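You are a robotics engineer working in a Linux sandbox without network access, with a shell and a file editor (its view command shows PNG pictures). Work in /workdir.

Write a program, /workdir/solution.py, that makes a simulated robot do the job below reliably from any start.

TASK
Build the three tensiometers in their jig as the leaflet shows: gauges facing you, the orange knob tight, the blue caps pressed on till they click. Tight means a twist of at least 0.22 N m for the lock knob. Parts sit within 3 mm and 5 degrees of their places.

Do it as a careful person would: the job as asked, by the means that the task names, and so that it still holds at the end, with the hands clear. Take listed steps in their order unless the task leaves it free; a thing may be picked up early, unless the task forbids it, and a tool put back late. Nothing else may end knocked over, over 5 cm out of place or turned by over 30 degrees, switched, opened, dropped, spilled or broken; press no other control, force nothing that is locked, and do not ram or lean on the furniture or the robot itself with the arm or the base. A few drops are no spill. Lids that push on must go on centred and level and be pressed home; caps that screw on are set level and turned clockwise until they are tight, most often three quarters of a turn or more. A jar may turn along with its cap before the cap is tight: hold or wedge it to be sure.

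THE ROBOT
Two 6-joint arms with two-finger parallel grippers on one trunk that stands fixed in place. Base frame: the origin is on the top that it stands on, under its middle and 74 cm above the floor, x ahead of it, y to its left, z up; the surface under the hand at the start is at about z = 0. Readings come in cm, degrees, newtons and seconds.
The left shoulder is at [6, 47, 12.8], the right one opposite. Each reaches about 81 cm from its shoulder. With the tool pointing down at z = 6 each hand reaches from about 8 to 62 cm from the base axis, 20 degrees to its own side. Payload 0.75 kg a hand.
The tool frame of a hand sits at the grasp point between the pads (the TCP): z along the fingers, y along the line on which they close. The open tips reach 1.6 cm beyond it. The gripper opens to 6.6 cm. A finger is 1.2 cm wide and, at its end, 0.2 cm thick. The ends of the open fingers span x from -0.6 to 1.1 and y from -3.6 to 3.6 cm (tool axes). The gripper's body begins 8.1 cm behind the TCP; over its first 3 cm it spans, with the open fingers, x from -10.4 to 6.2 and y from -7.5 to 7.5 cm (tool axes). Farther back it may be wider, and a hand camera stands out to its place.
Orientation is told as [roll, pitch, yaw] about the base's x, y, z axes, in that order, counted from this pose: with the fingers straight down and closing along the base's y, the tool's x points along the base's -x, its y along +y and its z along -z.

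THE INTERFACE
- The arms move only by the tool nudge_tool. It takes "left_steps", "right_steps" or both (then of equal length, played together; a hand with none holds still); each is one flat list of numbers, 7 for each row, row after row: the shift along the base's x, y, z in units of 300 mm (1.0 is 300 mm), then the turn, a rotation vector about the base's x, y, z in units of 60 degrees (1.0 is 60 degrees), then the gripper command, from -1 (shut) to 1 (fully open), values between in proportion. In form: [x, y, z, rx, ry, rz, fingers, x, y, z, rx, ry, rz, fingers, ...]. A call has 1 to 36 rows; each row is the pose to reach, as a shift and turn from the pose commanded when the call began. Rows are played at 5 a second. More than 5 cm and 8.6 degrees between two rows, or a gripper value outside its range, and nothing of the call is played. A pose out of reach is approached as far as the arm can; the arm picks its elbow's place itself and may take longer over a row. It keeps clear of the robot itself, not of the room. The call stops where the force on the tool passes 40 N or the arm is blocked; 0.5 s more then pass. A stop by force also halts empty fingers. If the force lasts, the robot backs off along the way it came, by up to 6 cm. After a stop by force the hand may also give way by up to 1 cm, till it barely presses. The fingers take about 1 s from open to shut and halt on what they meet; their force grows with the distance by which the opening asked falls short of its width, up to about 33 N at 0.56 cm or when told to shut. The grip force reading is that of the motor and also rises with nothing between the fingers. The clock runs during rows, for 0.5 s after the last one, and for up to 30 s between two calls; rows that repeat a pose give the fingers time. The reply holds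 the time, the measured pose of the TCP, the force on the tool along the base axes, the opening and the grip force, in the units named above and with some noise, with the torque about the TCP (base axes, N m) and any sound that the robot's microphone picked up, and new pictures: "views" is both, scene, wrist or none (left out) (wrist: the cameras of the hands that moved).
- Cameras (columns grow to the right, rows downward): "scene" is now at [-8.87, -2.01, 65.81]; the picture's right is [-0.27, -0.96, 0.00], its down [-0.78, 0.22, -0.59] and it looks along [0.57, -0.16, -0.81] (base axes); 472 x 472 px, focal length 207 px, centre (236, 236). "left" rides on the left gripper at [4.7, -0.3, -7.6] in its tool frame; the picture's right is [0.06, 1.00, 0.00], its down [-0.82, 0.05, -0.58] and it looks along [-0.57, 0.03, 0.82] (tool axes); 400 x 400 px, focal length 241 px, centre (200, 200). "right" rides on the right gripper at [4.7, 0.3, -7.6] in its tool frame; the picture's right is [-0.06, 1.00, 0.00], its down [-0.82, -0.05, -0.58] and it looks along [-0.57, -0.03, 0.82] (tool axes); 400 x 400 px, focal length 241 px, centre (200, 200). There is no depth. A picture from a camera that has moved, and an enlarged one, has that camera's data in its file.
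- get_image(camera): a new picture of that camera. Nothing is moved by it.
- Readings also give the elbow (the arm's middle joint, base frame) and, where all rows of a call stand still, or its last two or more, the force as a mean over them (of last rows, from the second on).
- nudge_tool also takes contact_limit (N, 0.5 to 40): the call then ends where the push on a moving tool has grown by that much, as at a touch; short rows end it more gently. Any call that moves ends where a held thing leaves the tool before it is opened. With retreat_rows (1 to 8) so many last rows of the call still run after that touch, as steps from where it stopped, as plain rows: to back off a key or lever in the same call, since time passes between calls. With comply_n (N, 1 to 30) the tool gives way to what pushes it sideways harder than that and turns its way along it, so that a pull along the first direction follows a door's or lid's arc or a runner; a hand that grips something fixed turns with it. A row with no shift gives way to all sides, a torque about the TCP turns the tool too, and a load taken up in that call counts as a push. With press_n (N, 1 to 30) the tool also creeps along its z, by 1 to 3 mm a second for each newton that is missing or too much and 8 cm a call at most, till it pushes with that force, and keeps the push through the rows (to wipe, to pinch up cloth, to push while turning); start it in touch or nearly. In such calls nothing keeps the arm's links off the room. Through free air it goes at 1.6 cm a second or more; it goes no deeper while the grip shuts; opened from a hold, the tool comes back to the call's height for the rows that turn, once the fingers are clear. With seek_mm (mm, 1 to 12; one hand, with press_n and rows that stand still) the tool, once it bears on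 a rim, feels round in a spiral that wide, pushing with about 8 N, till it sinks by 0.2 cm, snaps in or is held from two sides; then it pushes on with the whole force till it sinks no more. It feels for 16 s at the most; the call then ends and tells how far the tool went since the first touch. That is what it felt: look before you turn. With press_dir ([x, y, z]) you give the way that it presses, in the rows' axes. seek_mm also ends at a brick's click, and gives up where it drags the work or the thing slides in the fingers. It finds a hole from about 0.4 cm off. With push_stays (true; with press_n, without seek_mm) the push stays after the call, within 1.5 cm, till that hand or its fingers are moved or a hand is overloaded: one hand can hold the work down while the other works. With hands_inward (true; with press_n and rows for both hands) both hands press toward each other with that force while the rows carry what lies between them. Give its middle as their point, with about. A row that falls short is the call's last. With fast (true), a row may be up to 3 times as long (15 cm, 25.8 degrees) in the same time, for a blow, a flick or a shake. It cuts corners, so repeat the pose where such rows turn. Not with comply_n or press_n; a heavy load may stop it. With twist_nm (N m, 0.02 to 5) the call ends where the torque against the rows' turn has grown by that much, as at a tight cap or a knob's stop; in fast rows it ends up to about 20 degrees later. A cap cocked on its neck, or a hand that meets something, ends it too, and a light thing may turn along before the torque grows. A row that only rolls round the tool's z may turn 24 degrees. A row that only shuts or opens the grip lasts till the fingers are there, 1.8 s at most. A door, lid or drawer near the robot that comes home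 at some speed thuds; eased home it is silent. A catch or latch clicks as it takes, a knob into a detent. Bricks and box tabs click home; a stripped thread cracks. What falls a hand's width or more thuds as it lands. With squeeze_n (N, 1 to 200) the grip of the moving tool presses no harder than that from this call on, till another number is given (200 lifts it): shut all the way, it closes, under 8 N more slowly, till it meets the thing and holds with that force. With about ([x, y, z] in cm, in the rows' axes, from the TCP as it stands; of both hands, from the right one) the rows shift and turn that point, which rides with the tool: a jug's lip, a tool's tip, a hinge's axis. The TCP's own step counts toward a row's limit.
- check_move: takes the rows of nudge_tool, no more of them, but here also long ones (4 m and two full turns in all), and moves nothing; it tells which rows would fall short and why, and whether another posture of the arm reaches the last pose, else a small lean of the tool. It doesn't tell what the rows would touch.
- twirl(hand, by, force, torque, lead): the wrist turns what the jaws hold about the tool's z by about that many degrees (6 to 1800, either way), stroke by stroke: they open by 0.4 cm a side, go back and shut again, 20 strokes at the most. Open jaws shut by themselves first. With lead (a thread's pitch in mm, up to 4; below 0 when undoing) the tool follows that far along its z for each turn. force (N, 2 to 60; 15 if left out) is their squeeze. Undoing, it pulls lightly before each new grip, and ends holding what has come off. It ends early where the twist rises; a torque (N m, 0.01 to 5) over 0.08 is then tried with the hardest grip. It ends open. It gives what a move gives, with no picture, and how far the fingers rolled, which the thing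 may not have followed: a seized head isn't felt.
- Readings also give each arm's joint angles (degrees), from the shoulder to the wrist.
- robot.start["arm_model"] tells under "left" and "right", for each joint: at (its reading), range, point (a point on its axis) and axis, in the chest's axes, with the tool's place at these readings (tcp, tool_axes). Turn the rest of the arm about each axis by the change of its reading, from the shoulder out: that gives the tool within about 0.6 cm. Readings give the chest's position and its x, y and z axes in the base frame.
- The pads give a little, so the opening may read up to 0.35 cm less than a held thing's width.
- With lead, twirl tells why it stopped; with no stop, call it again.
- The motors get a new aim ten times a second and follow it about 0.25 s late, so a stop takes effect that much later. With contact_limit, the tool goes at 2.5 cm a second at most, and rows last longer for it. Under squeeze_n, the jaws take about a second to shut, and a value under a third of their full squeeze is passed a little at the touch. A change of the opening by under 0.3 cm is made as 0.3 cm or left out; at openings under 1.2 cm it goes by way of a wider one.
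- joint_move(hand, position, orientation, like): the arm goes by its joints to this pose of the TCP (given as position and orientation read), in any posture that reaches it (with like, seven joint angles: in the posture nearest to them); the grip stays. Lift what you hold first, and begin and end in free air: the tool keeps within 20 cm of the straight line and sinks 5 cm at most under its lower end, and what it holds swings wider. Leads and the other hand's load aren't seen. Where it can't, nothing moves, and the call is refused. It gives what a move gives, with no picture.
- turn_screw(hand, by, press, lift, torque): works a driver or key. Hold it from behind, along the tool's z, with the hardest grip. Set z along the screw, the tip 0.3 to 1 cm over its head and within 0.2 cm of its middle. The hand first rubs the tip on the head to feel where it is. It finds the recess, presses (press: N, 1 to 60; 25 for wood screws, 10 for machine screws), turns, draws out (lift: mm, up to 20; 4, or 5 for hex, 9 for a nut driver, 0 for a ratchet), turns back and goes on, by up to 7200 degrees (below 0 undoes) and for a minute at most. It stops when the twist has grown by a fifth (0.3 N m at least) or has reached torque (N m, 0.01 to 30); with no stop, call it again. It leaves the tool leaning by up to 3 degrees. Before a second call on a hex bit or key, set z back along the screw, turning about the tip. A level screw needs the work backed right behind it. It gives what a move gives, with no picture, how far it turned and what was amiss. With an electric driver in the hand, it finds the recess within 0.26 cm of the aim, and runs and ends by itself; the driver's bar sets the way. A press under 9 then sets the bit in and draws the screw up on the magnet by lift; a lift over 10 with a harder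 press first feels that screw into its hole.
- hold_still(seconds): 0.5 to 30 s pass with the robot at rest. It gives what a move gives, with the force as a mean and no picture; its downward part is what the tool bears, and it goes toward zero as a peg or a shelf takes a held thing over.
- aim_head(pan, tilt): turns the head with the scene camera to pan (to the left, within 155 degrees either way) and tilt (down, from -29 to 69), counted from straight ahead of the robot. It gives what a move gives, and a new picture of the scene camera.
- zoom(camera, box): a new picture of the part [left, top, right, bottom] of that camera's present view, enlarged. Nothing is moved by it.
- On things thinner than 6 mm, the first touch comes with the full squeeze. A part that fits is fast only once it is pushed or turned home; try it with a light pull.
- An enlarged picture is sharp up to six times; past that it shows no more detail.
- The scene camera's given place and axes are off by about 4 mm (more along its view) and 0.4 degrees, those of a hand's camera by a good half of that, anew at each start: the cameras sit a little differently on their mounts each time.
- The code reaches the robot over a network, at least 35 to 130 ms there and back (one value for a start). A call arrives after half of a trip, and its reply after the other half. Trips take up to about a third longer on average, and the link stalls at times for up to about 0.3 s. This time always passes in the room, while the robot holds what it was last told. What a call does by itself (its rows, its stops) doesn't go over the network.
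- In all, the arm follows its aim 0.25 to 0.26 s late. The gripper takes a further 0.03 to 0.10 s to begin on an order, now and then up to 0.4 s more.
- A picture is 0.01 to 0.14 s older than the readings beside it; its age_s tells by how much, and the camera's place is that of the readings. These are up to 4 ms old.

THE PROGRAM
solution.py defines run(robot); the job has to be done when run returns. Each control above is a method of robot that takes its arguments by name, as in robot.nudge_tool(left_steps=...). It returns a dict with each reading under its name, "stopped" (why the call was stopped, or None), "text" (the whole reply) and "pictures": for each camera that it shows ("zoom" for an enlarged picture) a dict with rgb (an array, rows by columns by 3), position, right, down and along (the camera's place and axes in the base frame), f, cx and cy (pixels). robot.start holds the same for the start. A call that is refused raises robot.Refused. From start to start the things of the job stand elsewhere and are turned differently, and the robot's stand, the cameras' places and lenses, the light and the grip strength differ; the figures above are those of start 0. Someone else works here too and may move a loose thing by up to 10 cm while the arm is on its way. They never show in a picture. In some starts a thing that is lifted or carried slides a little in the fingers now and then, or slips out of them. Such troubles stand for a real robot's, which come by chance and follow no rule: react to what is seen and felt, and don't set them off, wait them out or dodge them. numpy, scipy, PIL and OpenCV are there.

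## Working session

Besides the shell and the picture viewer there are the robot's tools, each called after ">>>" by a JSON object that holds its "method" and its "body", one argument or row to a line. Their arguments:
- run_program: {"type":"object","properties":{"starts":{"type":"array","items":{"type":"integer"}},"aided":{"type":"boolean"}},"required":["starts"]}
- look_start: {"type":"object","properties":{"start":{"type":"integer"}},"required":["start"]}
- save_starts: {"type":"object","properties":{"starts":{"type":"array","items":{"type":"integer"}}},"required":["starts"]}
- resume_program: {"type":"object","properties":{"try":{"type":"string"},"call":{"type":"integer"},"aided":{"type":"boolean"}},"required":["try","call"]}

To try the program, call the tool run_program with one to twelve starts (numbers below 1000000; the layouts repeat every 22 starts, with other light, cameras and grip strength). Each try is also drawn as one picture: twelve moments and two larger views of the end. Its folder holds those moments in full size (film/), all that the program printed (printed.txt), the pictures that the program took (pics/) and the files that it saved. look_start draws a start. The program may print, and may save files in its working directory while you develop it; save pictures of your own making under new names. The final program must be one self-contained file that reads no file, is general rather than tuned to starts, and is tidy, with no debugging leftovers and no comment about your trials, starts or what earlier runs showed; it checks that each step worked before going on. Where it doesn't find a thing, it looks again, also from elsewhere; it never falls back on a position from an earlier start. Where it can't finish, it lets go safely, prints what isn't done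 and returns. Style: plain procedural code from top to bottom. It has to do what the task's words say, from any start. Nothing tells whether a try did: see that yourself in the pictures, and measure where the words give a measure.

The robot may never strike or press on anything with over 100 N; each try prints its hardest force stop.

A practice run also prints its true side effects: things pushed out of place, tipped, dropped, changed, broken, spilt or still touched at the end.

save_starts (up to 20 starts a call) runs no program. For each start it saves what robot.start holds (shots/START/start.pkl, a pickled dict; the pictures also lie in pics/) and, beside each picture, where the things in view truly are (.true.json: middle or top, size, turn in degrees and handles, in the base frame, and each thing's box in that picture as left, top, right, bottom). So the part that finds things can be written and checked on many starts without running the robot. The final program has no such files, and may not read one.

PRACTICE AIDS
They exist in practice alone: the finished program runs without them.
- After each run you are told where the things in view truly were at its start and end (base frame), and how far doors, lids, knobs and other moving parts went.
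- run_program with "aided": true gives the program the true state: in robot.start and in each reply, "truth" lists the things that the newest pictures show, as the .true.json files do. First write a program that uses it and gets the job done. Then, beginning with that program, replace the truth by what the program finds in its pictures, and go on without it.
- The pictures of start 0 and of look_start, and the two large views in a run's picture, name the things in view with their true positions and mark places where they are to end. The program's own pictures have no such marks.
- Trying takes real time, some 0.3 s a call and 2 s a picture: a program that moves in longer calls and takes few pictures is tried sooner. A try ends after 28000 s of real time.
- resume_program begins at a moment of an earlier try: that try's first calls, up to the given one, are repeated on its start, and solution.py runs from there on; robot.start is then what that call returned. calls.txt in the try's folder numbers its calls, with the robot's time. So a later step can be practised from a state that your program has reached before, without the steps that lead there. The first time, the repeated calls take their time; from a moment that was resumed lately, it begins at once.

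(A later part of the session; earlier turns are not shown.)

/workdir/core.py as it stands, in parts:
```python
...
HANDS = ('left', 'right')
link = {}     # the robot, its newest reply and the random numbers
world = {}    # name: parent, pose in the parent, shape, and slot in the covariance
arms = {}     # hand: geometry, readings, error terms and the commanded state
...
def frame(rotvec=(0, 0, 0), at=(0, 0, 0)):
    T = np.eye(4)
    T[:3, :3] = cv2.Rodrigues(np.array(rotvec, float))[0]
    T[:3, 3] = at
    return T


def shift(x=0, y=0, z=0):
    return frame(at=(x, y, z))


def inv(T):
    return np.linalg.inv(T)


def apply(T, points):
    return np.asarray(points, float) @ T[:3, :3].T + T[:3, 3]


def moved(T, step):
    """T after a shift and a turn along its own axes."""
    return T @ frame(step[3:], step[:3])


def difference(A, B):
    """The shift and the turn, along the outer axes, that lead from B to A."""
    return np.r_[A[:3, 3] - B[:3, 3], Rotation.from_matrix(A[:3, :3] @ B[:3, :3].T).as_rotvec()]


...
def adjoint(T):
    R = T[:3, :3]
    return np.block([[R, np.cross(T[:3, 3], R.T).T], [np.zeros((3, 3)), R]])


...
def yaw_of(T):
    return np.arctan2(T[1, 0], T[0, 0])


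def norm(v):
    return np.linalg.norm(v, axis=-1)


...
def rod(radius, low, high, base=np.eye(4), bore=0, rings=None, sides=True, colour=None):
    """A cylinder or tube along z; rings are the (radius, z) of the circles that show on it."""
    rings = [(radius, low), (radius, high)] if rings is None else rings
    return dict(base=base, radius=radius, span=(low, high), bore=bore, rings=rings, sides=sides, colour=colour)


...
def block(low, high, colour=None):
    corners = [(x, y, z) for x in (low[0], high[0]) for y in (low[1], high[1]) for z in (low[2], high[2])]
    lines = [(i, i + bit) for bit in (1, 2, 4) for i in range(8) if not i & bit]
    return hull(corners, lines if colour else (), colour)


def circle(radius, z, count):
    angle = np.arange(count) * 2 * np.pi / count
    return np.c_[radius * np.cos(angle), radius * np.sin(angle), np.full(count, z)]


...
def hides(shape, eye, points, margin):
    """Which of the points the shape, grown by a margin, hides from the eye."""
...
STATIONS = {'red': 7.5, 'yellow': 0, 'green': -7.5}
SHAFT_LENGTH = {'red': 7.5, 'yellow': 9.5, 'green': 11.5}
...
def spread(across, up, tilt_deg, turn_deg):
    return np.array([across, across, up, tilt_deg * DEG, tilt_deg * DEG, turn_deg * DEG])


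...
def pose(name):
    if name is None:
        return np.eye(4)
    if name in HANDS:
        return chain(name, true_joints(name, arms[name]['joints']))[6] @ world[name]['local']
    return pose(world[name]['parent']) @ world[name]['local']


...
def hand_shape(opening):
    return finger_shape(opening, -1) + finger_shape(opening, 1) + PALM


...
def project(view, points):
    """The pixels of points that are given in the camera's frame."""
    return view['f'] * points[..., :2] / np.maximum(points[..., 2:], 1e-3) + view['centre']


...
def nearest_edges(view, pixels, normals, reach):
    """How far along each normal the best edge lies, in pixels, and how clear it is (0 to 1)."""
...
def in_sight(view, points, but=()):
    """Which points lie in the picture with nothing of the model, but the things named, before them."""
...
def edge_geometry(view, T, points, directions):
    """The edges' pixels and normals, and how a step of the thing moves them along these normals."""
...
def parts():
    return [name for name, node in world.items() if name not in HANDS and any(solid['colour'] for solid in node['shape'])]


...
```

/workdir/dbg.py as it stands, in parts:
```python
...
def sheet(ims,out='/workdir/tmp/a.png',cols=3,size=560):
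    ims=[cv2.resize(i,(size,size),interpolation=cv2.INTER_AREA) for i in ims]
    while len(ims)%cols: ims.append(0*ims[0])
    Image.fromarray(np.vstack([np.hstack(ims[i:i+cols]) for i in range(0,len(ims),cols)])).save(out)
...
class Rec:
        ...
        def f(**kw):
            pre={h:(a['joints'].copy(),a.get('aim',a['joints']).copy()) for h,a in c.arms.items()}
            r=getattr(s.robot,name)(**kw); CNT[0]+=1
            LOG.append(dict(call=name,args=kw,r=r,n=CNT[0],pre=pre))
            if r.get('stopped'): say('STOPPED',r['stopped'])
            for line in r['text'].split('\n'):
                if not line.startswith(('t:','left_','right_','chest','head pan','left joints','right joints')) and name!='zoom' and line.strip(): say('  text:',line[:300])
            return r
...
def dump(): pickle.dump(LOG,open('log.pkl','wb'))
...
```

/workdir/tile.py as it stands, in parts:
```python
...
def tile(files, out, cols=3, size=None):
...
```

```bash
cd /workdir && cat src/e_find.py src/f_move.py src/g_plan.py src/h_job.py
```

```text
# ---------------------------------------------------------------- finding things

UPRIGHT = np.eye(4)
ON_PEG = spread(0.04, 0.01, 0.6, 0)
LOST = shift(z=-200)


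def learn_mat(view):
    """Notes the mat's colour as this camera shows it."""
    points = np.mgrid[8:46:1.5, -66:40:1.5, 0:1].reshape(3, -1).T
    points = points[in_sight(view, points)]
    pixels = project(view, apply(inv(pose(view['camera'])), points))
    belief['mat'][view['camera']] = np.median(sample(colour_features(view), pixels), 0)


def patches(view, colour, height):
    """The middles and areas of the patches of a colour, taken to lie at this height over the table."""
    mask = cv2.morphologyEx(colour_mask(view, colour).astype(np.uint8), cv2.MORPH_OPEN, np.ones((3, 3)))
    count, labels = cv2.connectedComponents(cv2.dilate(mask, np.ones((3, 3))))
    C = pose(view['camera'])
    rays = np.c_[(np.c_[columns, rows] - view['centre']) / view['f'], np.ones(len(rows))] @ C[:3, :3].T
    depths = (C[2, 3] - height) / (-rays[:, 2]).clip(0.05)
    points, areas = C[:3, 3] + rays * depths[:, None], (depths / view['f']) ** 2 / (-rays[:, 2]).clip(0.05)
    near = (np.abs(points[:, 0] - 23) < 31) & (np.abs(points[:, 1] + 12) < 66)
    members = [near & (labels[rows, columns] == label) for label in range(1, count)]
    return [(np.average(points[member], 0, areas[member]), areas[member].sum()) for member in members if member.any()]


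def find(name, views, rests=(UPRIGHT,)):
    """Searches the views for a thing that rests on the table in one of these ways, and enters it in the model."""
    solids = [solid for solid in world[name]['shape'] if solid['colour']]
    body, whole = skin(solids, 0.7), skin(world[name]['shape'], 0.7)
    sizes = np.sort(np.ptp(body, axis=0))
    others = [pose(other)[:3, 3] for other, node in world.items() if other != name and node['shape'] is world[name]['shape']]
    deviations = spread(0.3 + 0.06 * sizes[2], 0.15, 0.6, 12)
    best, best_score = LOST, 0
    for view, rest in ((view, rest) for view in views for rest in rests):
        rest = shift(z=-apply(rest, whole)[:, 2].min()) @ rest
        middle = apply(rest, body.mean(0))
        own = np.kron(np.eye(2), rest[:3, :3])
        symmetric = len(world[name]['shape']) < 3 and abs(rest[2, 2]) > 0.99
        for centre, area in patches(view, solids[0]['colour'], middle[2]):
            if not 0.2 * sizes[0] * sizes[1] + 0.1 * sizes[1] * sizes[2] < area < 3 * sizes[1] * sizes[2]:
                continue
            for yaw in np.arange(*((1,) if symmetric else (-2, 4) if name in ('jig', 'bar') else (12,))) * 30 * DEG:
                T = frame(Z * yaw, centre) @ shift(*-middle) @ rest
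                world[name].update(parent=None, local=T)
                found = match(view, name, T, own.T @ np.diag(deviations ** 2) @ own)
                if found is None or found['fit'] < 0.6 or not agrees(found):
                    continue
                T = world[name]['local'] = moved(T, found['step'])
                score = found['fit'] * found['colour'] * group_fit(view, name) * np.sqrt(found['count'] * norm(T[:3, 3] - pose(view['camera'])[:3, 3]) / view['f'])
                if score > best_score and all(norm(T[:3, 3] - other) > 1.5 for other in others):
                    best, best_score, best_view, best_rest = T, score, view, rest
    if best_score:
        yaw = Rotation.from_matrix(best[:3, :3] @ best_rest[:3, :3].T).as_euler('xyz')[2]
        best = frame(Z * yaw, best[:3, 3] * (1, 1, 0)) @ shift(z=best_rest[2, 3]) @ frame(difference(best_rest, np.eye(4))[3:])
        put(name, None, best, np.zeros(6))
        loosen_on_table(name, 4, 15)
        if track(best_view, name, np.diag(spread(0.2, 0.2, 1, 1) ** 2)):
            return True
    put(name, None, LOST, np.zeros(6))
    return False


def group_fit(view, name):
    """The share of the edges of a thing and its riders that the picture bears out."""
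    pixels, normals, _ = edge_geometry(view, pose(name), *visible_edges(view, name, pose(name), group=True))
    return np.mean(nearest_edges(view, pixels, normals, 2)[1]) if len(pixels) else 0


def loosen_on_table(name, across, turn_deg):
    """Takes in that a thing may have slid and turned on the table."""
    own, slot = np.kron(np.eye(2), pose(name)[:3, :3]), world[name]['slot']
    belief['covariance'][slot, slot] += own.T @ np.diag(spread(across, 0.01, 0.05, turn_deg) ** 2) @ own


def list_things():
    """Enters all things in the model, as yet unfound; the parts ride on their boards."""
    for name, shape in (('jig', JIG), ('shaft board', SHAFT_BOARD), ('gauge board', GAUGE_BOARD), ('bar', BAR), ('knob', KNOB)):
        put(name, None, LOST, np.zeros(6), shape)
    for index, colour in enumerate(('green', 'red', 'yellow')):
        put(f'tip {index}', 'shaft board', shift(-4.2, 6.2 * (1 - index), BOARD_TOP), spread(0.08, 0.03, 2, 0), TIP)
        put(f'{colour} shaft', 'shaft board', shift(4.2, 6.2 * (1 - index), BOARD_TOP), ON_PEG, shaft_shape(colour))
        put(f'head {index}', 'gauge board', shift(1.2, 7 * (1 - index), BOARD_TOP), ON_PEG + spread(0, 0, 0, 12), HEAD)
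        put(f'cap {index}', None, LOST, np.zeros(6), CAP)


def mark_leaflet(view):
    """Enters the leaflet's stand as an obstacle that leans back from where its white foot begins."""
    points = np.mgrid[36:75:0.5, -90:50:1.0, 0:1].reshape(3, -1).T
    points = points[in_sight(view, points)]
    white = cv2.morphologyEx(colour_mask(view, 'paper').astype(np.uint8), cv2.MORPH_OPEN, np.ones((5, 5)))
    points = points[sample(white, project(view, apply(inv(pose(view['camera'])), points))) > 0]
    if len(points) > 100:
        foot = np.percentile(points[:, 0], 0.5)
        left = np.percentile(points[points[:, 0] < foot + 6, 1], 99) + 2
        corners = [(x, y, z) for y in (0, -48) for x, z in ((0, 0), (20, 0), (9, 28), (14, 28))]
        put('leaflet', None, shift(foot, left), np.zeros(6), [hull(corners)])


# ---------------------------------------------------------------- moving

FRICTION = np.array([0.35, 0.5, 0.45, 0.25, 0.25, 0.4]) * DEG
SOFTNESS = np.array([0, 0.12, 0.17, 0, 0, 0]) * DEG
PAD = np.array([0.33, 0, 0.8])


def sag(hand, joints):
    """How far the command must lead the joints to bear the arm's weight."""
    return -SOFTNESS * weight_torques(hand, joints)


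def send(hand, commands, **options):
    """Plays joint commands as rows; the last one becomes the arm's aim."""
    arm = arms[hand]
    origin = chain(hand, arm['aim'])[6]
    rows = [np.r_[difference(chain(hand, command)[6], origin) / np.repeat([30, 60 * DEG], 3), arm['grip']] for command in commands]
    reply = note(link['robot'].nudge_tool(**{hand + '_steps': np.concatenate(rows).tolist()}, **options))
    arm['aim'] = commands[-1]
    if reply['stopped'] or 'out of reach' in reply['text'] or 'press_n' in options:
        arm['aim'] = arm['joints'] + sag(hand, arm['joints'])
    return reply


def follow(hand, path, **options):
    """Leads the joints along a path of readings, with the command ahead by their friction."""
    arm = arms[hand]
    anchor = arm['joints']
    lead, commands = arm['aim'] - anchor - sag(hand, anchor), []
    for joints in path:
        moving = np.abs(joints - anchor) > 0.04 * DEG
        lead, anchor = np.where(moving, np.sign(joints - anchor) * FRICTION, lead), np.where(moving, joints, anchor)
        commands.append(anchor + sag(hand, anchor) + lead)
    for first in range(0, len(commands), 36):
        reply = send(hand, commands[first:first + 36], **options)
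        if reply['stopped']:
            break
    return reply


def straight(hand, start, goal, pace):
    """The joint readings along a straight way of the tool, pace cm apart."""
    step = difference(goal, start)
    count = 1 + int(max(norm(step[:3]) / pace, norm(step[3:]) / (5 * DEG)))
    return [joints_to_read(hand, displaced(start, step * (index + 1) / count)) for index in range(count)]


def swing(hand, start, goal):
    """The joint readings along a way that is straight in the joints."""
    fine = np.linspace(start, goal, 13)
    tools = [chain(hand, joints)[6] for joints in fine]
    steps = np.array([difference(b, a) for a, b in zip(tools, tools[1:])])
    count = 1 + int(12 * max(norm(steps[:, :3]).max() / 3.2, norm(steps[:, 3:]).max() / (6.5 * DEG), np.abs(fine[1] - start).max() / (9 * DEG)))
    return list(np.linspace(start, goal, count + 1)[1:])


def move(hand, goal, pace=1.0, **options):
    return follow(hand, straight(hand, pose(hand), goal, pace), **options)


def set_fingers(hand, opening, **options):
    arms[hand]['grip'] = float(np.clip(opening / 3.3 - 1, -1, 1))
    return send(hand, [arms[hand]['aim']] * 2, **options)


def load_of(hand):
    return next((name for name, node in world.items() if node['parent'] == hand and node['shape']), None)


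def obstacles(hand, but=()):
    """The shapes and places of all that this hand should keep off."""
    other = HANDS[1 - HANDS.index(hand)]
    found = [(node['shape'], inv(pose(name))) for name, node in world.items()
             if node['shape'] and name not in but and name not in riders(hand) and pose(name)[2, 3] > -50]
    return found + [(arm_shape(other, arms[other]['joints']), np.eye(4))]


def hand_points(opening):
    """Points on the outside of a hand with this opening, in the tool's frame."""
    if 'skin' not in link:
        link['skin'] = skin(finger_shape(0, 1), 0.9), skin(PALM + HAND_CAMERA, 2.0)
    finger = link['skin'][0] + Y * opening / 2
    return np.vstack([finger, finger * (1, -1, 1), link['skin'][1]])


def clearance(points, things):
    """How far the points keep from the table and the things."""
    least = points[:, 2].min()
    for shape, back in things:
        own = apply(back, points)
        near = norm(own) < reach_of(shape) + 3
        if near.any():
            least = min(least, distance_to(shape, own[near]).min())
    return least


def reach_of(shape):
    """How far a shape reaches from its origin."""
    return max(norm(solid['corners']).max() if 'planes' in solid else
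               norm(solid['base'][:3, 3]) + np.hypot(solid['radius'], np.abs(solid['span']).max()) for solid in shape)


def strain(joints):
    """A cost that grows near the joints' limits, a stretched elbow and a straight wrist."""
    if (joints < JOINT_LOW).any() or (joints > JOINT_HIGH).any() or joints[2] < 22 * DEG or joints[4] < 12 * DEG:
        return np.inf
    margin = np.minimum(joints - JOINT_LOW, JOINT_HIGH - joints)[[0, 1, 3, 5]].min()
    lacks = np.array([55 * DEG - joints[2], 35 * DEG - joints[4], 15 * DEG - margin, joints[4] - 112 * DEG]).clip(0)
    return ((lacks / (12 * DEG)) ** 2).sum() + 0.15 * joints[3] ** 2 + 0.05 * joints[5] ** 2


def raised(hand, T, height):
    """The tool's pose lifted to a height, and drawn in toward the shoulder as far as that needs."""
    T = shift(z=max(0, height - T[2, 3])) @ T
    inward = (arms[hand]['shoulder'] - T[:3, 3]) * (1, 1, 0)
    while joints_to_read(hand, T)[2] < 25 * DEG and norm(T[:2, 3] - arms[hand]['shoulder'][:2]) > 25:
        T = shift(*inward / norm(inward)) @ T
    return T


def travel(hand, goal):
    """Takes the hand to a pose by the lowest way that is clear."""
    start, things, load = pose(hand), obstacles(hand), load_of(hand)
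    points = hand_points(arms[hand]['opening'])
    if load:
        points = np.vstack([points, apply(world[load]['local'], skin(world[load]['shape'], 1.5))])
    needed = min(2.5, *(clearance(apply(T, points), things) - 0.3 for T in (start, goal)))
    best, best_room = None, -np.inf
    for height in (0, 12, 17, 22, 27, 32, 37):
        up, over = raised(hand, start, height), raised(hand, goal, height)
        path = straight(hand, start, up, 2.5) + swing(hand, joints_to_read(hand, up), joints_to_read(hand, over)) + straight(hand, over, goal, 2.0)
        room = min(clearance(apply(chain(hand, true_joints(hand, joints))[6], points), things) for joints in path)
        if room > best_room and is_playable(hand, path):
            best, best_room = path, room
        if best_room >= needed:
            break
    return best_room > min(needed, 0.5) and not follow(hand, best + best[-1:])['stopped']


def is_playable(hand, path):
    """Whether a path keeps within the joints' range, in small steps."""
    path = np.array([arms[hand]['joints']] + path)
    return (path > JOINT_LOW - 2 * DEG).all() and (path < JOINT_HIGH + 2 * DEG).all() and np.abs(np.diff(path, axis=0)).max() < 25 * DEG


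def park_pose(hand):
    return shift(*arms[hand]['shoulder'] * (1, 1, 0)) @ shift(21, 0, 30) @ pointing(0, 0)


# ---------------------------------------------------------------- planning a grip

def grip_frame(heading, lean, height):
    """The tool's pose in a part's frame, with the pads on the part's axis at this height."""
    return shift(z=height) @ pointing(heading, lean) @ shift(*-PAD)


def pose_cost(hand, T, rise, points, things):
    """What speaks against working at this pose of the tool and coming to it from above."""
    above = shift(z=rise) @ T
    low, high = joints_to_read(hand, T), joints_to_read(hand, above)
    cost = strain(low) + strain(high) / 2
    if cost == np.inf or np.abs(high - low).max() > 60 * DEG:
        return np.inf
    room = min(clearance(apply(at, points), things) for at in (T, above))
    return cost + (max(0, 2.0 - room) / 0.8) ** 2 if room > 0.15 else np.inf


def plan_grip(name, goal, spec):
    """Chooses the hand and the grip that suit both the place of a part and its goal."""
    best, best_cost, T = None, np.inf, pose(name)
    points = hand_points(spec['opening'])
    for hand in HANDS:
        things = obstacles(hand, [name])
        for lean, height, dislike in spec['grips']:
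            grips = [grip_frame(heading * DEG, lean * DEG, height) for heading in spec['headings']]
            sets = np.array([pose_cost(hand, goal @ grip, spec['rise'], points, things) for grip in grips])
            if sets.min() + dislike >= best_cost:
                continue
            takes = np.array([pose_cost(hand, T @ grip, spec['lift'], points, things) for grip in grips])
            take, set_ = (takes.argmin(), sets.argmin()) if spec['round'] else ((takes + sets).argmin(),) * 2
            if takes[take] + sets[set_] + dislike < best_cost:
                best, best_cost = (hand, grips[take], grips[set_]), takes[take] + sets[set_] + dislike
    return best


# ---------------------------------------------------------------- looking

FIXTURES = ('jig', 'shaft board', 'gauge board')
AROUND = range(0, 360, 15)


def parts():
    return [name for name, node in world.items() if name not in HANDS and any(solid['colour'] for solid in node['shape'])]


def extent(name, margin=0.5):
    """Points that enclose a thing, with a margin."""
    points = skin(world[name]['shape'], 3)
    return apply(pose(name), block(points.min(0) - margin, points.max(0) + margin)['corners'])


def look(camera, names, points=None):
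    """Takes a picture and tracks these things in it."""
    view = snap(camera, points)
    return {name: track(view, name) for name in names}


def survey():
    """Enlarged pictures of the whole mat from the head."""
    return [snap('scene', block((3, y - 21, 0), (47, y + 21, 8))['corners']) for y in (17, -17, -50)]


def get_bearings():
    """Parks the arms, finds every thing and learns how the cameras sit."""
    robot = link['robot']
    for hand in HANDS:
        travel(hand, park_pose(hand))
    picture = note(robot.aim_head(pan=-20, tilt=57))['pictures']['scene']
    put('scene camera', None, camera_reading(picture), spread(0.3, 0.55, 0.4, 0.4))
    whole = view_of('scene', picture)
    learn_mat(whole)
    list_things()
    views = survey()
    for name in FIXTURES + ('bar', 'knob', 'cap 0', 'cap 1', 'cap 2'):
        find(name, views)
    for view in views:
        for name in parts():
            track(view, name)
    mark_leaflet(whole)
    for hand in HANDS:
        for opening in (6.6, 2.0):
            set_fingers(hand, opening)
            view = snap(hand)
            track(view, hand)
        learn_mat(view)
```

```bash
cd /workdir && cat dbg.py ov.py build.py; cat runs/009_start0/solution.py | head -120; cat tmp/calib.py; cat solution.py
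```

```text
import numpy as np, cv2, pickle, glob
from PIL import Image
import core as c
np.set_printoptions(precision=2,suppress=True,linewidth=170)
def overlay(view,names=None,scale=2,gamma=.8):
    im=cv2.resize((255*(view['smooth'].clip(0,255)/255.)**gamma).astype('u1'),None,fx=scale,fy=scale,interpolation=cv2.INTER_CUBIC)
    for n in (names if names is not None else [n for n,x in c.world.items() if x['shape']]):
        T=c.pose(n); P,D=c.visible_edges(view,n,T)
        for u in c.project(view,c.apply(c.inv(c.pose(view['camera']))@T,P)):
            cv2.circle(im,tuple(np.round(((u+.5)*scale-.5)*16).astype(int).tolist()),12,(255,0,255),-1,cv2.LINE_AA,4)
    return im
def sheet(ims,out='/workdir/tmp/a.png',cols=3,size=560):
    ims=[cv2.resize(i,(size,size),interpolation=cv2.INTER_AREA) for i in ims]
    while len(ims)%cols: ims.append(0*ims[0])
    Image.fromarray(np.vstack([np.hstack(ims[i:i+cols]) for i in range(0,len(ims),cols)])).save(out)
class Fake:
    def __init__(s,st): s.start=st
LOG=[]; CNT=[0]
class Rec:
    def __init__(s,robot):
        s.robot=robot; s.start=robot.start; s.Refused=robot.Refused; LOG.append(dict(call='start',args={},r=robot.start,n=0))
    def __getattr__(s,name):
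        def f(**kw):
            pre={h:(a['joints'].copy(),a.get('aim',a['joints']).copy()) for h,a in c.arms.items()}
            r=getattr(s.robot,name)(**kw); CNT[0]+=1
            LOG.append(dict(call=name,args=kw,r=r,n=CNT[0],pre=pre))
            if r.get('stopped'): say('STOPPED',r['stopped'])
            for line in r['text'].split('\n'):
                if not line.startswith(('t:','left_','right_','chest','head pan','left joints','right joints')) and name!='zoom' and line.strip(): say('  text:',line[:300])
            return r
        return f
OUT=[]
def say(*a):
    line='%d '%CNT[0]+' '.join('%.2f'%x if isinstance(x,float) else str(x) for x in a); OUT.append(line)
    open('log.txt','a').write(line+'\n')
def dump(): pickle.dump(LOG,open('log.pkl','wb'))
LAST={}
def hook(save=True):
    m0,t0,s0=c.match,c.track,c.snap
    def match(view,name,T,cov): LAST[name]=f=m0(view,name,T,cov); return f
    def track(view,name,within=None):
        r=t0(view,name,within); f=LAST[name]
        if f: say('   track',view['camera'],name,r,'n',f['count'],'fit %.2f col %.2f'%(f['fit'],f['colour']),'step',f['step']*[1,1,1,57.3,57.3,57.3])
        return r
    c.match,c.track=match,track
def shot(view,tag='',names=None):
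    cv2.imwrite('ov_%04d_%s.jpg'%(CNT[0],tag.replace(' ','_')),overlay(view,names)[...,::-1])
def d6(A,B): return c.difference(A,B)*[1,1,1,57.3,57.3,57.3]
import sys,glob,cv2,numpy as np
from PIL import Image
d=sys.argv[1]; cols=int(sys.argv[2]); size=int(sys.argv[3]); ims=[]
for n in sys.argv[4:]:
    for f in sorted(glob.glob(f'/workdir/runs/{d}/ov_{int(n):04d}_*.jpg')):
        im=cv2.resize(cv2.imread(f),(size,size),interpolation=cv2.INTER_AREA); cv2.putText(im,f.split('ov_')[1][:-4],(4,16),0,.5,(0,255,255),1); ims.append(im)
while len(ims)%cols: ims.append(0*ims[0])
cv2.imwrite('/workdir/tmp/a.png',np.vstack([np.hstack(ims[i:i+cols]) for i in range(0,len(ims),cols)]))
import glob
open('/workdir/core.py','w').write(''.join(open(f).read() for f in sorted(glob.glob('/workdir/src/[a-z]_*.py'))))
import sys; sys.path.insert(0, '/workdir')
from dbg import *
import dbg, core as c
from core import *
hook()
s0 = c.snap
def look(camera, names, points=None):
    view = s0(camera, points); r = {n: c.track(view, n) for n in names}; shot(view, camera); return r
def truth(name, near):
    t = [x for x in link['reply'].get('truth', []) if name in x['name']]
    return min(t, key=lambda x: norm(np.array(x['centre']) - near)) if t else None
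def state(hand, tag, goal=None):
    r = link['reply']
    say(tag, 'err', d6(pose(hand), goal) if goal is not None else '', 'F', r[hand + '_contact_force'], 'gap', r[hand + '_finger_gap'], 'gf', r[hand + '_grip_force'])
def settle(hand, goal, n=3):
    for k in range(n):
        move(hand, goal, 0.7); state(hand, 'settle', goal)
        if norm(difference(pose(hand), goal)[:3]) < 0.08: break
def transfer(name, board, goal, spec):
    hand, take, put_ = plan_grip(name, goal, spec)
    say(name, hand, 'take', joints_to_read(hand, pose(name) @ take) / DEG, 'put', joints_to_read(hand, goal @ put_) / DEG, 'lean', 180 - tilt_of(take) / DEG, 'z', take[2, 3])
    set_fingers(hand, spec['opening'])
    say('travel', travel(hand, shift(z=7) @ pose(name) @ take))
    look(hand, [board, 'jig'] + [n for n in riders(board)[1:]])
    settle(hand, shift(z=3) @ pose(name) @ take, 1)
    look(hand, [board, name])
    settle(hand, pose(name) @ take)
    look(hand, [board, name])
    set_fingers(hand, 0); state(hand, 'shut', pose(name) @ take)
    attach(name, hand, spread(0.1, 0.1, 2, 0))
    look(hand, [board, name], extent(name, 1.5)); say('in hand', d6(world[name]['local'], inv(take)))
    move(hand, shift(z=spec['lift']) @ pose(hand), 0.7); state(hand, 'lifted')
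    loosen(name, spread(0.05, 0.05, 2, 0))
    look(hand, [name], extent(name)); say('in hand', d6(world[name]['local'], inv(take)))
    look('scene', [board, name], extent(name, 5)); say('in hand', d6(world[name]['local'], inv(take)))
    def hand_goal(z):
        G = pose('jig') @ local_goal @ shift(z=z); H = put_ @ world[name]['local']
        return G @ frame(Z * yaw_of(H)) @ inv(world[name]['local'])
    local_goal = inv(pose('jig')) @ goal
    say('travel', travel(hand, hand_goal(spec['rise'] + 3)))
    loosen(name, spread(0.05, 0.05, 2, 0))
    look(hand, ['jig', name]); say('in hand', d6(world[name]['local'], inv(take)))
    settle(hand, hand_goal(spec['rise']), 1)
    around = apply(goal @ shift(z=spec['rise']), block((-2.5, -2.5, -3), (2.5, 2.5, 6))['corners'])
    look(hand, ['jig', name] + spec.get('on', []), around); say('in hand', d6(world[name]['local'], inv(take)))
    look('scene', ['jig', name] + spec.get('on', []), apply(goal, block((-5, -7, -2), (5, 7, 10))['corners'])); say('in hand', d6(world[name]['local'], inv(take)))
    settle(hand, hand_goal(spec['rise'] - 0.4))
    for z in np.linspace(spec['rise'] - 1, -0.3, 4):
        move(hand, hand_goal(z), 0.3); state(hand, 'down %.1f' % z, hand_goal(z))
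    loosen(name, spread(0.1, 0.2, 3, 0))
    look(hand, ['jig', name], around); say('placed', d6(pose(name), pose('jig') @ local_goal))
    set_fingers(hand, spec['opening'])
    put(name, 'jig', local_goal, spread(0.05, 0.3, 1, 0))
    move(hand, shift(z=spec['lift'] + 2) @ pose(hand), 1.0)
    look(hand, ['jig', name]); look('scene', ['jig', name], apply(goal, block((-5, -7, -2), (5, 7, 10))['corners'])); say('placed', d6(world[name]['local'], local_goal))
def run(robot):
    try:
        begin(Rec(robot)); get_bearings()
        tip = dict(opening=4.2, grips=[(30, 4.4, .5), (45, 4.4, 0), (57, 4.4, .3)], headings=AROUND, rise=3.8, lift=3.5, round=True)
        transfer('tip 0', 'shaft board', pose('jig') @ shift(0, 0, PLATE_TOP), tip)
        shaft = dict(opening=4.2, grips=[(l, h, .1 * h + abs(l - 45) / 30) for l in (30, 45, 57) for h in (5, 6.5, 8)], headings=AROUND, rise=2.3, lift=3.5, round=True, on=['tip 0'])
        transfer('yellow shaft', 'shaft board', pose('jig') @ shift(0, 0, SHAFT_FOOT), shaft)
    finally:
        dump()
import sys,re,copy; sys.path.insert(0,'/workdir')
from dbg import *
import dbg,core as c
from core import *
def replay(d):
    L=pickle.load(open(f'runs/{d}/log.pkl','rb'))
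    begin(Fake(L[0]['r'])); views=[]; tiles=[]; mats=set()
    for l in L[1:]:
        r=l['r']
        if l['call']!='zoom': note(r)
        if l['call']=='aim_head':
            p=r['pictures']['scene']; put('scene camera',None,camera_reading(p),spread(.3,.55,.4,.4)); learn_mat(view_of('scene',p)); list_things()
        if l['call']=='zoom':
            cam=l['args']['camera']; v=view_of(cam,r['pictures']['zoom']); v['n']=l['n']; v['joints']={h:arms[h]['joints'].copy() for h in HANDS}; v['open']={h:arms[h]['opening'] for h in HANDS}; v['hand']=cam
            views.append(v)
            if len(views)==3:
                for n in FIXTURES+('bar','knob','cap 0','cap 1','cap 2'): find(n,views)
                for w in views:
                    for n in parts(): track(w,n)
            elif len(views)>3:
                if cam in HANDS and cam not in mats: learn_mat(v); mats.add(cam)
                if len(views)<8: track(v,cam)
                else:
                    for n in parts(): track(v,n)
            v['res']={h:world[h]['local'].copy() for h in HANDS}
    for v in views: v['maps']={}; v.pop('features',None)
    return views
if __name__=='__main__':
    c.agrees=lambda f:f['fit']>.45
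    for d in sys.argv[1:]:
        V=replay(d); pickle.dump((V,world,arms,belief),open(f'tmp/cal_{d}.pkl','wb')); print(d,len(V),pose('jig')[:2,3],pose('shaft board')[:2,3])
import sys; sys.path.insert(0, '/workdir')
from dbg import *
import dbg, core as c
from core import *
rng = np.random.default_rng(1)
def visit(hand, target, dist, size):
    things, pts = obstacles(hand), hand_points(6.6)
    for k in range(300):
        R = pointing(rng.uniform(-np.pi, np.pi), rng.uniform(0, 55) * DEG); M = arms[hand]['mount']
        T = shift(*(target - apply(R @ M, np.array([0, -.4, 1]) * dist * (1 + k / 300) / 1.08))) @ R
        q = joints_to_read(hand, T); w = chain(hand, q)[4][:3, 3]
        if strain(q) < 2 and clearance(apply(T, pts), things) > 2 and norm(w[:2]) > 22:
            if travel(hand, T): break
    for P in (None, target + block((-size,) * 3, (size,) * 3)['corners']):
        v = snap(hand, P)
        for n in FIXTURES + ('bar',):
            track(v, n)
def run(robot):
    try:
        rb = Rec(robot); begin(rb); get_bearings()
        at = lambda n, *p: apply(pose(n), p)
        for h in HANDS:
            set_fingers(h, 6.6)
        for d in (24, 12, 9):
            for t, s in ((at('jig', 0, 7.5, 4), 2.3), (at('tip 0', 0, 0, 4), 2.5), (at('green shaft', 0, 0, 10), 2), (at('tip 2', 0, 0, 4), 2.5), (at('red shaft', 0, 0, 4), 3.5), (at('jig', 0, 13.5, 10.5), 1.8)):
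                visit('left', t, d, s)
        travel('left', park_pose('left'))
        for d in (24, 12, 9):
            for t, s in ((at('jig', 0, -7.5, 4), 2.3), (at('jig', 0, -13.5, 11), 1.8), (at('bar', 0, -10.5, 1), 4), (at('cap 1', 0, 0, 1), 1.6), (at('knob', 0, 0, 1), 1.8), (at('head 0', -1, 0, 3), 3), (at('head 1', -1, 0, 3), 3)):
                visit('right', t, d, s)
        travel('right', park_pose('right'))
        for n in ('jig', 'shaft board', 'gauge board', 'bar'):
            snap('scene', extent(n, 2))
        out = []
        for z in (8, 20, 32):
            for y in (20, 10, 0):
                p = np.array(link['reply']['left_position']); rows = []
                for x in [30] + list(range(22, 2, -2)):
                    rows += list((np.array([x, y, z]) - p) / 30) + [0, 0, 0, 1]
                out.append('%d %d: %s' % (y, z, robot.check_move(left_steps=[float(v) for v in rows])['text']))
        open('check.txt', 'w').write('\n'.join(out))
    finally:
        dump()
```

View /workdir/start0/pics/000_scene.png

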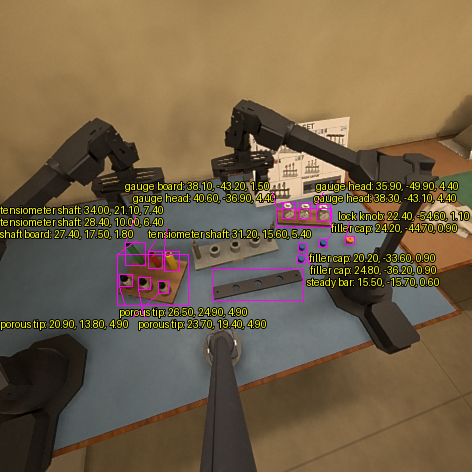

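```bash
cd /workdir && cat > tmp/ba.py <<'E'
import sys,re,copy; sys.path.insert(0,'/workdir')
from dbg import *
import dbg,core as c
from core import *
import scipy.sparse as sp, scipy.sparse.linalg as sla
P0=dict(plate_x=4.5,plate_y=15.5,plate_top=1.4,sock_r=1.85,sock_top=4.4,sock_ch=1.38,sock_b=1.13,sock_bz=4.2,post_r=.85,post_top=10.4,pin_r=.29,pin_l=12.,pin_rt=12.9,post_y=13.5,stud_r=.29,
 sb_x=7.5,sb_y=9.5,sb_top=1.6,cup_r=1.8,cup_top=3.6,cup_b=1.27,cup_x=4.2,gb_x=4.,gb_y=10.5,gb_top=1.6,
 bar_x=2.,bar_y=15.,bar_t=1.2,bar_h=1.19,bar_p=.32,
 tip_r=1.07,col_r=1.1,col_lo=4.25,col_hi=5.0,spi_r=.72,spi_hi=6.38,spi_tr=.6,spi_top=6.5,
 sh_r=1.1,sh_ch=.15,sh_b=.75,sh_d=0.,
 hd_r=1.5,hd_top=4.5,nip_r=.8,nip_top=5.5,dial_r=2.,dial_a=2.1,dial_b=3.5,dial_z=2.8,
 kn_r=1.45,kn_lo=.9,kn_top=2.1,kn_h=.33,hub_r=.8,cap_r=1.2,cap_top=1.8)
def shape_of(name,p):
    g=type('o',(),p)
    if name=='jig':
        S=[block((-g.plate_x,-g.plate_y,0),(g.plate_x,g.plate_y,g.plate_top),'grey')]
        S+=[rod(g.sock_r,g.plate_top,g.sock_top,shift(y=y),1.4,[(g.sock_r,g.plate_top),(g.sock_r,g.sock_top),(g.sock_ch,g.sock_top),(g.sock_b,g.sock_bz)]) for y in STATIONS.values()]
        S+=[rod(g.post_r,g.plate_top,g.post_top,shift(y=y)) for y in (g.post_y,-g.post_y)]
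        return S+[rod(g.pin_r,g.post_top,g.pin_l,shift(y=g.post_y)),rod(g.stud_r,g.post_top,g.pin_rt,shift(y=-g.post_y))]
    if name=='shaft board':
        return [block((-g.sb_x,-g.sb_y,0),(g.sb_x,g.sb_y,g.sb_top),'wood')]+[rod(g.cup_r,g.sb_top,g.cup_top,shift(-g.cup_x,y),1.27,[(g.cup_r,g.sb_top),(g.cup_r,g.cup_top),(g.cup_b,g.cup_top)]) for y in (6.2,0,-6.2)]
    if name=='gauge board': return [block((-g.gb_x,-g.gb_y,0),(g.gb_x,g.gb_y,g.gb_top),'wood')]
    if name=='bar': return [block((-g.bar_x,-g.bar_y,0),(g.bar_x,g.bar_y,g.bar_t),'dark')]+[rod(r,g.bar_t,g.bar_t,shift(y=y),rings=[(r,g.bar_t)],sides=False) for y,r in ((g.post_y,g.bar_p),(7.5,g.bar_h),(0,g.bar_h),(-7.5,g.bar_h),(-g.post_y,g.bar_p))]
    if 'tip' in name: return [rod(g.tip_r,.6,g.col_lo,rings=()),rod(g.col_r,g.col_lo,g.col_hi,colour='black'),rod(g.spi_r,g.col_hi,g.spi_hi,rings=[(g.spi_tr,g.spi_top),(g.spi_r,g.spi_hi)],colour='black')]
    if 'shaft' in name:
        col=name.split()[0]; top=SHAFT_LENGTH[col]+g.sh_d
        return [rod(g.sh_r,0,top-g.sh_ch,rings=[(g.sh_r,0),(g.sh_r,top-g.sh_ch),(g.sh_b,top)],colour=col)]
    if 'head' in name: return [rod(g.hd_r,0,g.hd_top,colour='white'),rod(g.nip_r,g.hd_top,g.nip_top),rod(g.dial_r,g.dial_a,g.dial_b,frame(-Y*np.pi/2,(0,0,g.dial_z)))]
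    if name=='knob': return [rod(g.kn_r,g.kn_lo,g.kn_top,rings=[(g.kn_r,g.kn_top),(g.kn_h,g.kn_top)],colour='orange'),rod(g.hub_r,0,g.kn_lo,rings=[(g.hub_r,0)])]
    if 'cap' in name: return [rod(g.cap_r,0,g.cap_top,colour='blue')]
def outline2(shape,eye,spacing,counts=None):
    pts,dirs,cs,ids=[],[],[],[]; it=iter(counts) if counts else None
    for si,solid in enumerate(shape):
        if 'planes' in solid: lines=[solid['corners'][list(p)] for p in solid['lines']]
        else:
            base,radius,lines=solid['base'],solid['radius'],[]
            for ri,(ring,z) in enumerate(solid['rings']):
                n=next(it) if it else max(10,int(2*np.pi*ring/spacing)); cs.append(n)
                a=circle(ring,z,n); pts.append(apply(base,a)); dirs.append(np.cross(Z,a)/ring@base[:3,:3].T); ids+=[si*100+ri]*n
            x,y,_=apply(inv(base),eye)
            for side in (-1,1) if solid['sides'] else ():
                an=np.arctan2(y,x)+side*np.arccos(min(1,radius/np.hypot(x,y)))
                lines.append(apply(base,[(radius*np.cos(an),radius*np.sin(an),z) for z in solid['span']]))
        for a,b in lines:
            n=next(it) if it else max(2,int(norm(b-a)/spacing)); cs.append(n)
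            pts.append(a+np.outer((np.arange(n)+.5)/n,b-a)); dirs.append(np.tile((b-a)/norm(b-a),(n,1))); ids+=[si*100+50]*n
    return np.vstack(pts),np.vstack(dirs),cs,np.array(ids)
def load(d):
    V,w,a,b=pickle.load(open(f'tmp/cal_{d}.pkl','rb'))
    for v in V: v['smooth']=v['smooth'].clip(0,255).astype(np.float16)
    return dict(V=V,w=w,a=a,b=b,d=d)
def activate(S):
    for t,s in ((world,S['w']),(arms,S['a']),(belief,S['b'])): t.clear(); t.update(s)
    link['random']=np.random.default_rng(0)
def setview(v):
    for h in HANDS: arms[h]['joints']=v['joints'][h]; world[h]['local']=v['res'][h]; world[h]['shape']=hand_shape(v['open'][h])
if __name__=='__main__':
    SS=[load(d) for d in ('010_start0','010_start2','010_start5')]
    p=dict(P0); keys=list(p); idx={k:i for i,k in enumerate(keys)}; N=len(keys); prior=[.15]*N
    def alloc(sig):
        global N
        s=N; N+=len(sig); prior.extend(sig); return s
    for S in SS:
        activate(S); S['names']=[n for n in parts() if pose(n)[2,3]>-50]
        S['T']={n:pose(n) for n in S['names']}; S['T0']=dict(S['T'])
        for n in S['names']:
            T=S['T'][n]; base=frame(Z*yaw_of(T),T[:3,3]); base[2,3]=0 if world[n]['parent'] is None else 1.6; S['T0'][n]=base
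        S['os']={n:alloc(list(spread(.5,.02,.05,5) if world[n]['parent'] is None else spread(.5,.3,2 if 'tip' in n else .5,5))) for n in S['names']}
        S['lens']={cam:alloc([.01,.02,.3]) for cam in ('left','right','scene')}; S['lv']={cam:np.zeros(3) for cam in S['lens']}
        S['V']=[v for i,v in enumerate(S['V']) if not 3<=i<7]
        for v in S['V']:
            setview(v); v['C']=pose(v['camera']); v['C0']=v['C'].copy(); v['slot']=alloc(list(spread(.4,.4,.6,.6)))
        for n in S['names']: world[n]['parent']=None; world[n]['local']=S['T'][n]
    prior=np.array(prior)
    for it,reach in enumerate((4,3,3,2,2,2)):
        H=np.zeros((N,N)); gvec=np.zeros(N); stats={}; tot=[]
        for S in SS:
            activate(S); shapes={n:shape_of(n,p) for n in S['names']}; var={}
            for n in S['names']:
                world[n]['shape']=shapes[n]; world[n]['local']=S['T'][n]; var[n]=[]
                o=outline2(shapes[n],np.array([20,3,20.]),.5)
                for k in keys:
                    s2=shape_of(n,{**p,k:p[k]+.01})
                    if np.abs(outline2(s2,np.array([20,3,20.]),.5,o[2])[0]-o[0]).max()>1e-6: var[n].append((k,s2))
            for v in S['V']:
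                setview(v); cam=v['camera']; par=world[cam]['parent']; keep=world[cam]['local']; world[cam]['local']=inv(pose(par))@v['C']
                w=dict(v); w['smooth']=v['smooth'].astype(np.float32); lv=S['lv'][v['hand']]; v['npts']=0; v['used']=[]
                for n in S['names']:
                    T=S['T'][n]; eye=apply(inv(T),v['C'][:3,3]); pts,dirs,cs,ids=outline2(shapes[n],eye,4*max(norm(eye),8)/v['f'])
                    seen=in_sight(w,apply(T,pts),[n])
                    if seen.sum()<12: continue
                    seen[seen]=~hides(shapes[n],eye,pts[seen],-.03)
                    if seen.sum()<12: continue
                    px,nm,J=edge_geometry(w,T,pts[seen],dirs[seen])
                    u=(px-v['centre'])/v['f']; r2=(u*u).sum(1); rad=(u*nm).sum(1)*v['f']
                    px=px+u*v['f']*(lv[0]+lv[1]*r2)[:,None]
                    off,cl=nearest_edges(w,px,nm,reach)
                    a,b=[cv2.remap(w['smooth'],(px+nm*(off+s)[:,None])[None].astype(np.float32),None,cv2.INTER_LINEAR)[0].mean(1) for s in (-2,2)]
                    pol=(b-a)/(a+b+20); off=off-lv[2]*pol
                    if np.mean(np.sqrt(cl)*np.exp(-(off/(.6*reach))**2))<.35: continue
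                    wt=cl/(1+(off/(.3*reach))**2)/(.4*reach)**2; wt*=min(1,(60/len(wt))**.5)
                    Jc=-J@adjoint(inv(T)@v['C'])
                    cols=list(range(S['os'][n],S['os'][n]+6))+list(range(v['slot'],v['slot']+6))+list(range(S['lens'][v['hand']],S['lens'][v['hand']]+3))+[idx[k] for k,_ in var[n]]
                    Js=[((outline2(s2,eye,0,cs)[0][seen]-pts[seen])/.01*J[:,:3]).sum(1) for k,s2 in var[n]]
                    A=np.c_[J,Jc,rad,rad*r2,pol,np.array(Js).T]
                    H[np.ix_(cols,cols)]+=A.T@(A*wt[:,None]); gvec[cols]+=A.T@(wt*off); v['npts']+=len(wt); v['used'].append(n); tot.append(off[cl>.5])
                    kind=re.sub(r' \d|red |green |yellow ','',n)
                    for i in np.unique(ids[seen]):
                        m=ids[seen]==i; stats.setdefault((kind,i),[]).append(np.c_[off[m],cl[m]])
                world[cam]['local']=keep
        cur=np.zeros(N); cur[:len(keys)]=[p[k]-P0[k] for k in keys]
        for S in SS:
            for n,s in S['os'].items(): cur[s:s+6]=difference(inv(S['T0'][n])@S['T'][n],np.eye(4))
            for cam,s in S['lens'].items(): cur[s:s+3]=S['lv'][cam]
            for v in S['V']: cur[v['slot']:v['slot']+6]=difference(inv(v['C0'])@v['C'],np.eye(4))
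        Hi=np.linalg.inv(H+np.diag(prior**-2.)); x=Hi@(gvec-cur/prior**2)
        for k in keys: p[k]+=x[idx[k]]
        for S in SS:
            for n,s in S['os'].items(): S['T'][n]=moved(S['T'][n],x[s:s+6])
            for cam,s in S['lens'].items(): S['lv'][cam]+=x[s:s+3]
            for v in S['V']: v['C']=moved(v['C'],x[v['slot']:v['slot']+6]); v['cov']=Hi[v['slot']:v['slot']+6,v['slot']:v['slot']+6]; v['info']=H[v['slot']:v['slot']+6,v['slot']:v['slot']+6]
        tot=np.concatenate(tot); print(it,len(tot),'median abs',np.median(np.abs(tot)),flush=True)
    print(', '.join('%s %.3f(%+.2f)'%(k,p[k],p[k]-P0[k]) for k in keys))
    np.set_printoptions(precision=4)
    for S in SS: print(S['d'],S['lv'])
    print(' '.join('%s/%d:%.2f,%.2f'%(k[0],k[1],np.vstack(s)[:,1].mean(),np.average(np.abs(np.vstack(s)[:,0]),weights=np.vstack(s)[:,1]+1e-9)) for k,s in sorted(stats.items())))
    for S in SS:
        for v in S['V']: v.pop('smooth')
    pickle.dump((SS,p),open('tmp/ba.pkl','wb'))
E
python3 build.py; export OMP_NUM_THREADS=1; time python3 tmp/ba.py
```

```text
0 148708 median abs 0.6108783408999443
1 148063 median abs 0.31227188742979295
2 149307 median abs 0.24096650467063305
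3 146541 median abs 0.2106476616156229
4 147813 median abs 0.19941160318491008
5 148298 median abs 0.19363845409654945
plate_x 4.438(-0.06), plate_y 15.440(-0.06), plate_top 1.513(+0.11), sock_r 1.893(+0.04), sock_top 4.558(+0.16), sock_ch 1.344(-0.04), sock_b 1.146(+0.02), sock_bz 4.357(+0.16), post_r 0.890(+0.04), post_top 10.447(+0.05), pin_r 0.294(+0.00), pin_l 12.134(+0.13), pin_rt 12.935(+0.04), post_y 13.496(-0.00), stud_r 0.271(-0.02), sb_x 7.462(-0.04), sb_y 9.453(-0.05), sb_top 1.508(-0.09), cup_r 1.793(-0.01), cup_top 3.570(-0.03), cup_b 1.295(+0.02), cup_x 4.186(-0.01), gb_x 3.962(-0.04), gb_y 10.455(-0.04), gb_top 1.485(-0.11), bar_x 2.005(+0.01), bar_y 15.008(+0.01), bar_t 1.219(+0.02), bar_h 1.206(+0.02), bar_p 0.363(+0.04), tip_r 1.097(+0.03), col_r 1.101(+0.00), col_lo 4.198(-0.05), col_hi 5.004(+0.00), spi_r 0.750(+0.03), spi_hi 6.355(-0.02), spi_tr 0.601(+0.00), spi_top 6.508(+0.01), sh_r 1.092(-0.01), sh_ch 0.153(+0.00), sh_b 0.774(+0.02), sh_d 0.006(+0.01), hd_r 1.494(-0.01), hd_top 4.417(-0.08), nip_r 0.788(-0.01), nip_top 5.415(-0.09), dial_r 1.939(-0.06), dial_a 2.105(+0.01), dial_b 3.442(-0.06), dial_z 2.728(-0.07), kn_r 1.422(-0.03), kn_lo 0.900(+0.00), kn_top 2.056(-0.04), kn_h 0.321(-0.01), hub_r 0.816(+0.02), cap_r 1.196(-0.00), cap_top 1.616(-0.18)
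010_start0 {'left': array([ 0.0001, -0.0016, -1.3192]), 'right': array([ 0.0008, -0.0012, -1.2531]), 'scene': array([ 0.0021,  0.0003, -0.5413])}
010_start2 {'left': array([-0.0004, -0.0004, -0.7856]), 'right': array([-0.0009,  0.0001, -0.5871]), 'scene': array([ 0.0011,  0.0017, -0.3704])}
010_start5 {'left': array([ 0.0004, -0.0012, -0.5314]), 'right': array([-0.0001, -0.0003, -0.4048]), 'scene': array([ 0.0017, -0.    , -0.4021])}
bar/50:0.98,0.13 bar/100:0.99,0.32 bar/200:0.92,0.18 bar/300:0.92,0.18 bar/400:0.93,0.19 bar/500:0.97,0.27 cap/0:0.97,0.18 cap/1:0.96,0.34 cap/50:0.98,0.17 gauge board/50:0.98,0.22 head/0:0.86,0.35 head/1:0.93,0.34 head/50:0.93,0.37 head/100:0.88,0.79 head/101:0.92,0.45 head/150:0.85,0.47 head/200:0.72,0.84 head/201:0.93,0.67 head/250:0.84,0.78 jig/50:0.94,0.31 jig/100:0.89,0.40 jig/101:0.79,0.27 jig/102:0.88,0.44 jig/103:0.98,0.26 jig/150:0.87,0.32 jig/200:0.98,0.37 jig/201:0.90,0.23 jig/202:0.93,0.52 jig/203:0.99,0.26 jig/250:0.95,0.34 jig/300:0.84,0.49 jig/301:0.81,0.22 jig/302:0.89,0.36 jig/303:0.99,0.20 jig/350:0.85,0.35 jig/400:0.95,0.36 jig/401:0.91,0.72 jig/450:0.95,0.27 jig/500:0.92,0.43 jig/501:0.89,0.62 jig/550:0.96,0.28 jig/600:0.96,0.63 jig/601:0.93,0.55 jig/650:0.91,0.46 jig/700:0.93,0.64 jig/701:0.91,0.63 jig/750:0.96,0.57 knob/0:0.88,0.71 knob/1:0.84,0.74 knob/50:0.98,0.44 knob/100:0.92,0.47 knob/150:0.83,0.68 shaft/0:0.96,0.27 shaft/1:0.94,0.33 shaft/2:1.00,0.22 shaft/50:0.97,0.24 shaft board/50:0.98,0.31 shaft board/100:0.81,0.47 shaft board/101:0.79,0.29 shaft board/102:0.93,0.37 shaft board/150:0.78,0.38 shaft board/200:0.92,0.49 shaft board/201:0.78,0.24 shaft board/202:0.95,0.28 shaft board/250:0.84,0.43 shaft board/300:0.89,0.48 shaft board/301:0.83,0.26 shaft board/302:0.98,0.27 shaft board/350:0.85,0.29 tip/50:0.97,0.39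 tip/100:1.00,0.22 tip/101:0.92,0.37 tip/150:0.98,0.28 tip/200:0.90,0.49 tip/201:0.91,0.47 tip/250:0.98,0.39
real	2m14.350s
user	2m13.265s
sys	0m0.598s
```

```bash
cd /workdir && cat > tmp/bav.py <<'E'
import sys; sys.path.insert(0,'/workdir'); sys.path.insert(0,'/workdir/tmp')
from ba import *
SS,p=pickle.load(open('tmp/ba.pkl','rb'))
def crops(kinds,k=2,draw=True,size=400,starts=(0,1,2)):
    out=[]
    for kind in kinds:
        name,pt,rad=kind; cand=[]
        for si in starts:
            S=SS[si]
            for v in S['V']:
                if name not in v['used']: continue
                o=apply(inv(v['C'])@S['T'][name],np.array(pt,float)); u=project(v,o); r=v['f']*rad/o[2]
                if (u-r*.7).min()>0 and (u+r*.7).max()<v['size']: cand.append((r,si,v['n'],u,v))
        cand.sort(key=lambda x:-x[0])
        for r,si,n,u,v in cand[:k]:
            L=LOGS[si]; im=[l for l in L if l['n']==n][0]['r']['pictures']['zoom']['rgb']; s=size/(2*r)
            im=cv2.warpAffine(im,np.array([[s,0,-s*(u[0]-r)],[0,s,-s*(u[1]-r)]]),(size,size),flags=cv2.INTER_CUBIC)
            im=(255*(im/255.)**.7).astype('u1')
            if draw:
                T=SS[si]['T'][name]; eye=apply(inv(T),v['C'][:3,3]); sh=shape_of(name,p); pts=outline2(sh,eye,rad/16)[0]; pts=pts[~hides(sh,eye,pts,-.03)]
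                for q in (project(v,apply(inv(v['C'])@T,pts))-u+r)*s: cv2.circle(im,tuple((q*16).round().astype(int).tolist()),14,(255,0,255),-1,cv2.LINE_AA,4)
            out.append(im)
    return out
LOGS=[pickle.load(open(f"runs/{S['d']}/log.pkl",'rb')) for S in SS]
if __name__=='__main__':
    for S in SS: print({n:round(T[2,3],2) for n,T in S['T'].items()})
    sheet(crops([('cap 1',(0,0,.9),1.8),('knob',(0,0,1),2.1),('head 1',(-1,0,3),3.8)],4),cols=4,size=400)
E
python3 tmp/bav.py
```

```text
{'jig': np.float64(0.02), 'shaft board': np.float64(0.01), 'gauge board': np.float64(0.02), 'bar': np.float64(-0.01), 'knob': np.float64(-0.01), 'tip 0': np.float64(1.57), 'green shaft': np.float64(1.57), 'head 0': np.float64(1.61), 'cap 0': np.float64(-0.0), 'tip 1': np.float64(1.57), 'red shaft': np.float64(1.58), 'head 1': np.float64(1.61), 'cap 1': np.float64(-0.0), 'tip 2': np.float64(1.58), 'yellow shaft': np.float64(1.57), 'head 2': np.float64(1.6), 'cap 2': np.float64(-0.0)}
{'jig': np.float64(0.02), 'shaft board': np.float64(0.01), 'gauge board': np.float64(0.03), 'bar': np.float64(-0.03), 'knob': np.float64(-0.0), 'tip 0': np.float64(1.57), 'green shaft': np.float64(1.56), 'head 0': np.float64(1.61), 'cap 0': np.float64(-0.01), 'tip 1': np.float64(1.57), 'red shaft': np.float64(1.57), 'head 1': np.float64(1.61), 'cap 1': np.float64(0.0), 'tip 2': np.float64(1.58), 'yellow shaft': np.float64(1.58), 'head 2': np.float64(1.61), 'cap 2': np.float64(-0.01)}
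{'jig': np.float64(0.01), 'shaft board': np.float64(0.01), 'gauge board': np.float64(0.03), 'bar': np.float64(-0.03), 'knob': np.float64(-0.01), 'tip 0': np.float64(1.57), 'green shaft': np.float64(1.56), 'head 0': np.float64(1.6), 'cap 0': np.float64(-0.0), 'tip 1': np.float64(1.57), 'red shaft': np.float64(1.57), 'head 1': np.float64(1.6), 'cap 1': np.float64(-0.0), 'tip 2': np.float64(1.56), 'yellow shaft': np.float64(1.55), 'head 2': np.float64(1.59), 'cap 2': np.float64(0.01)}
```

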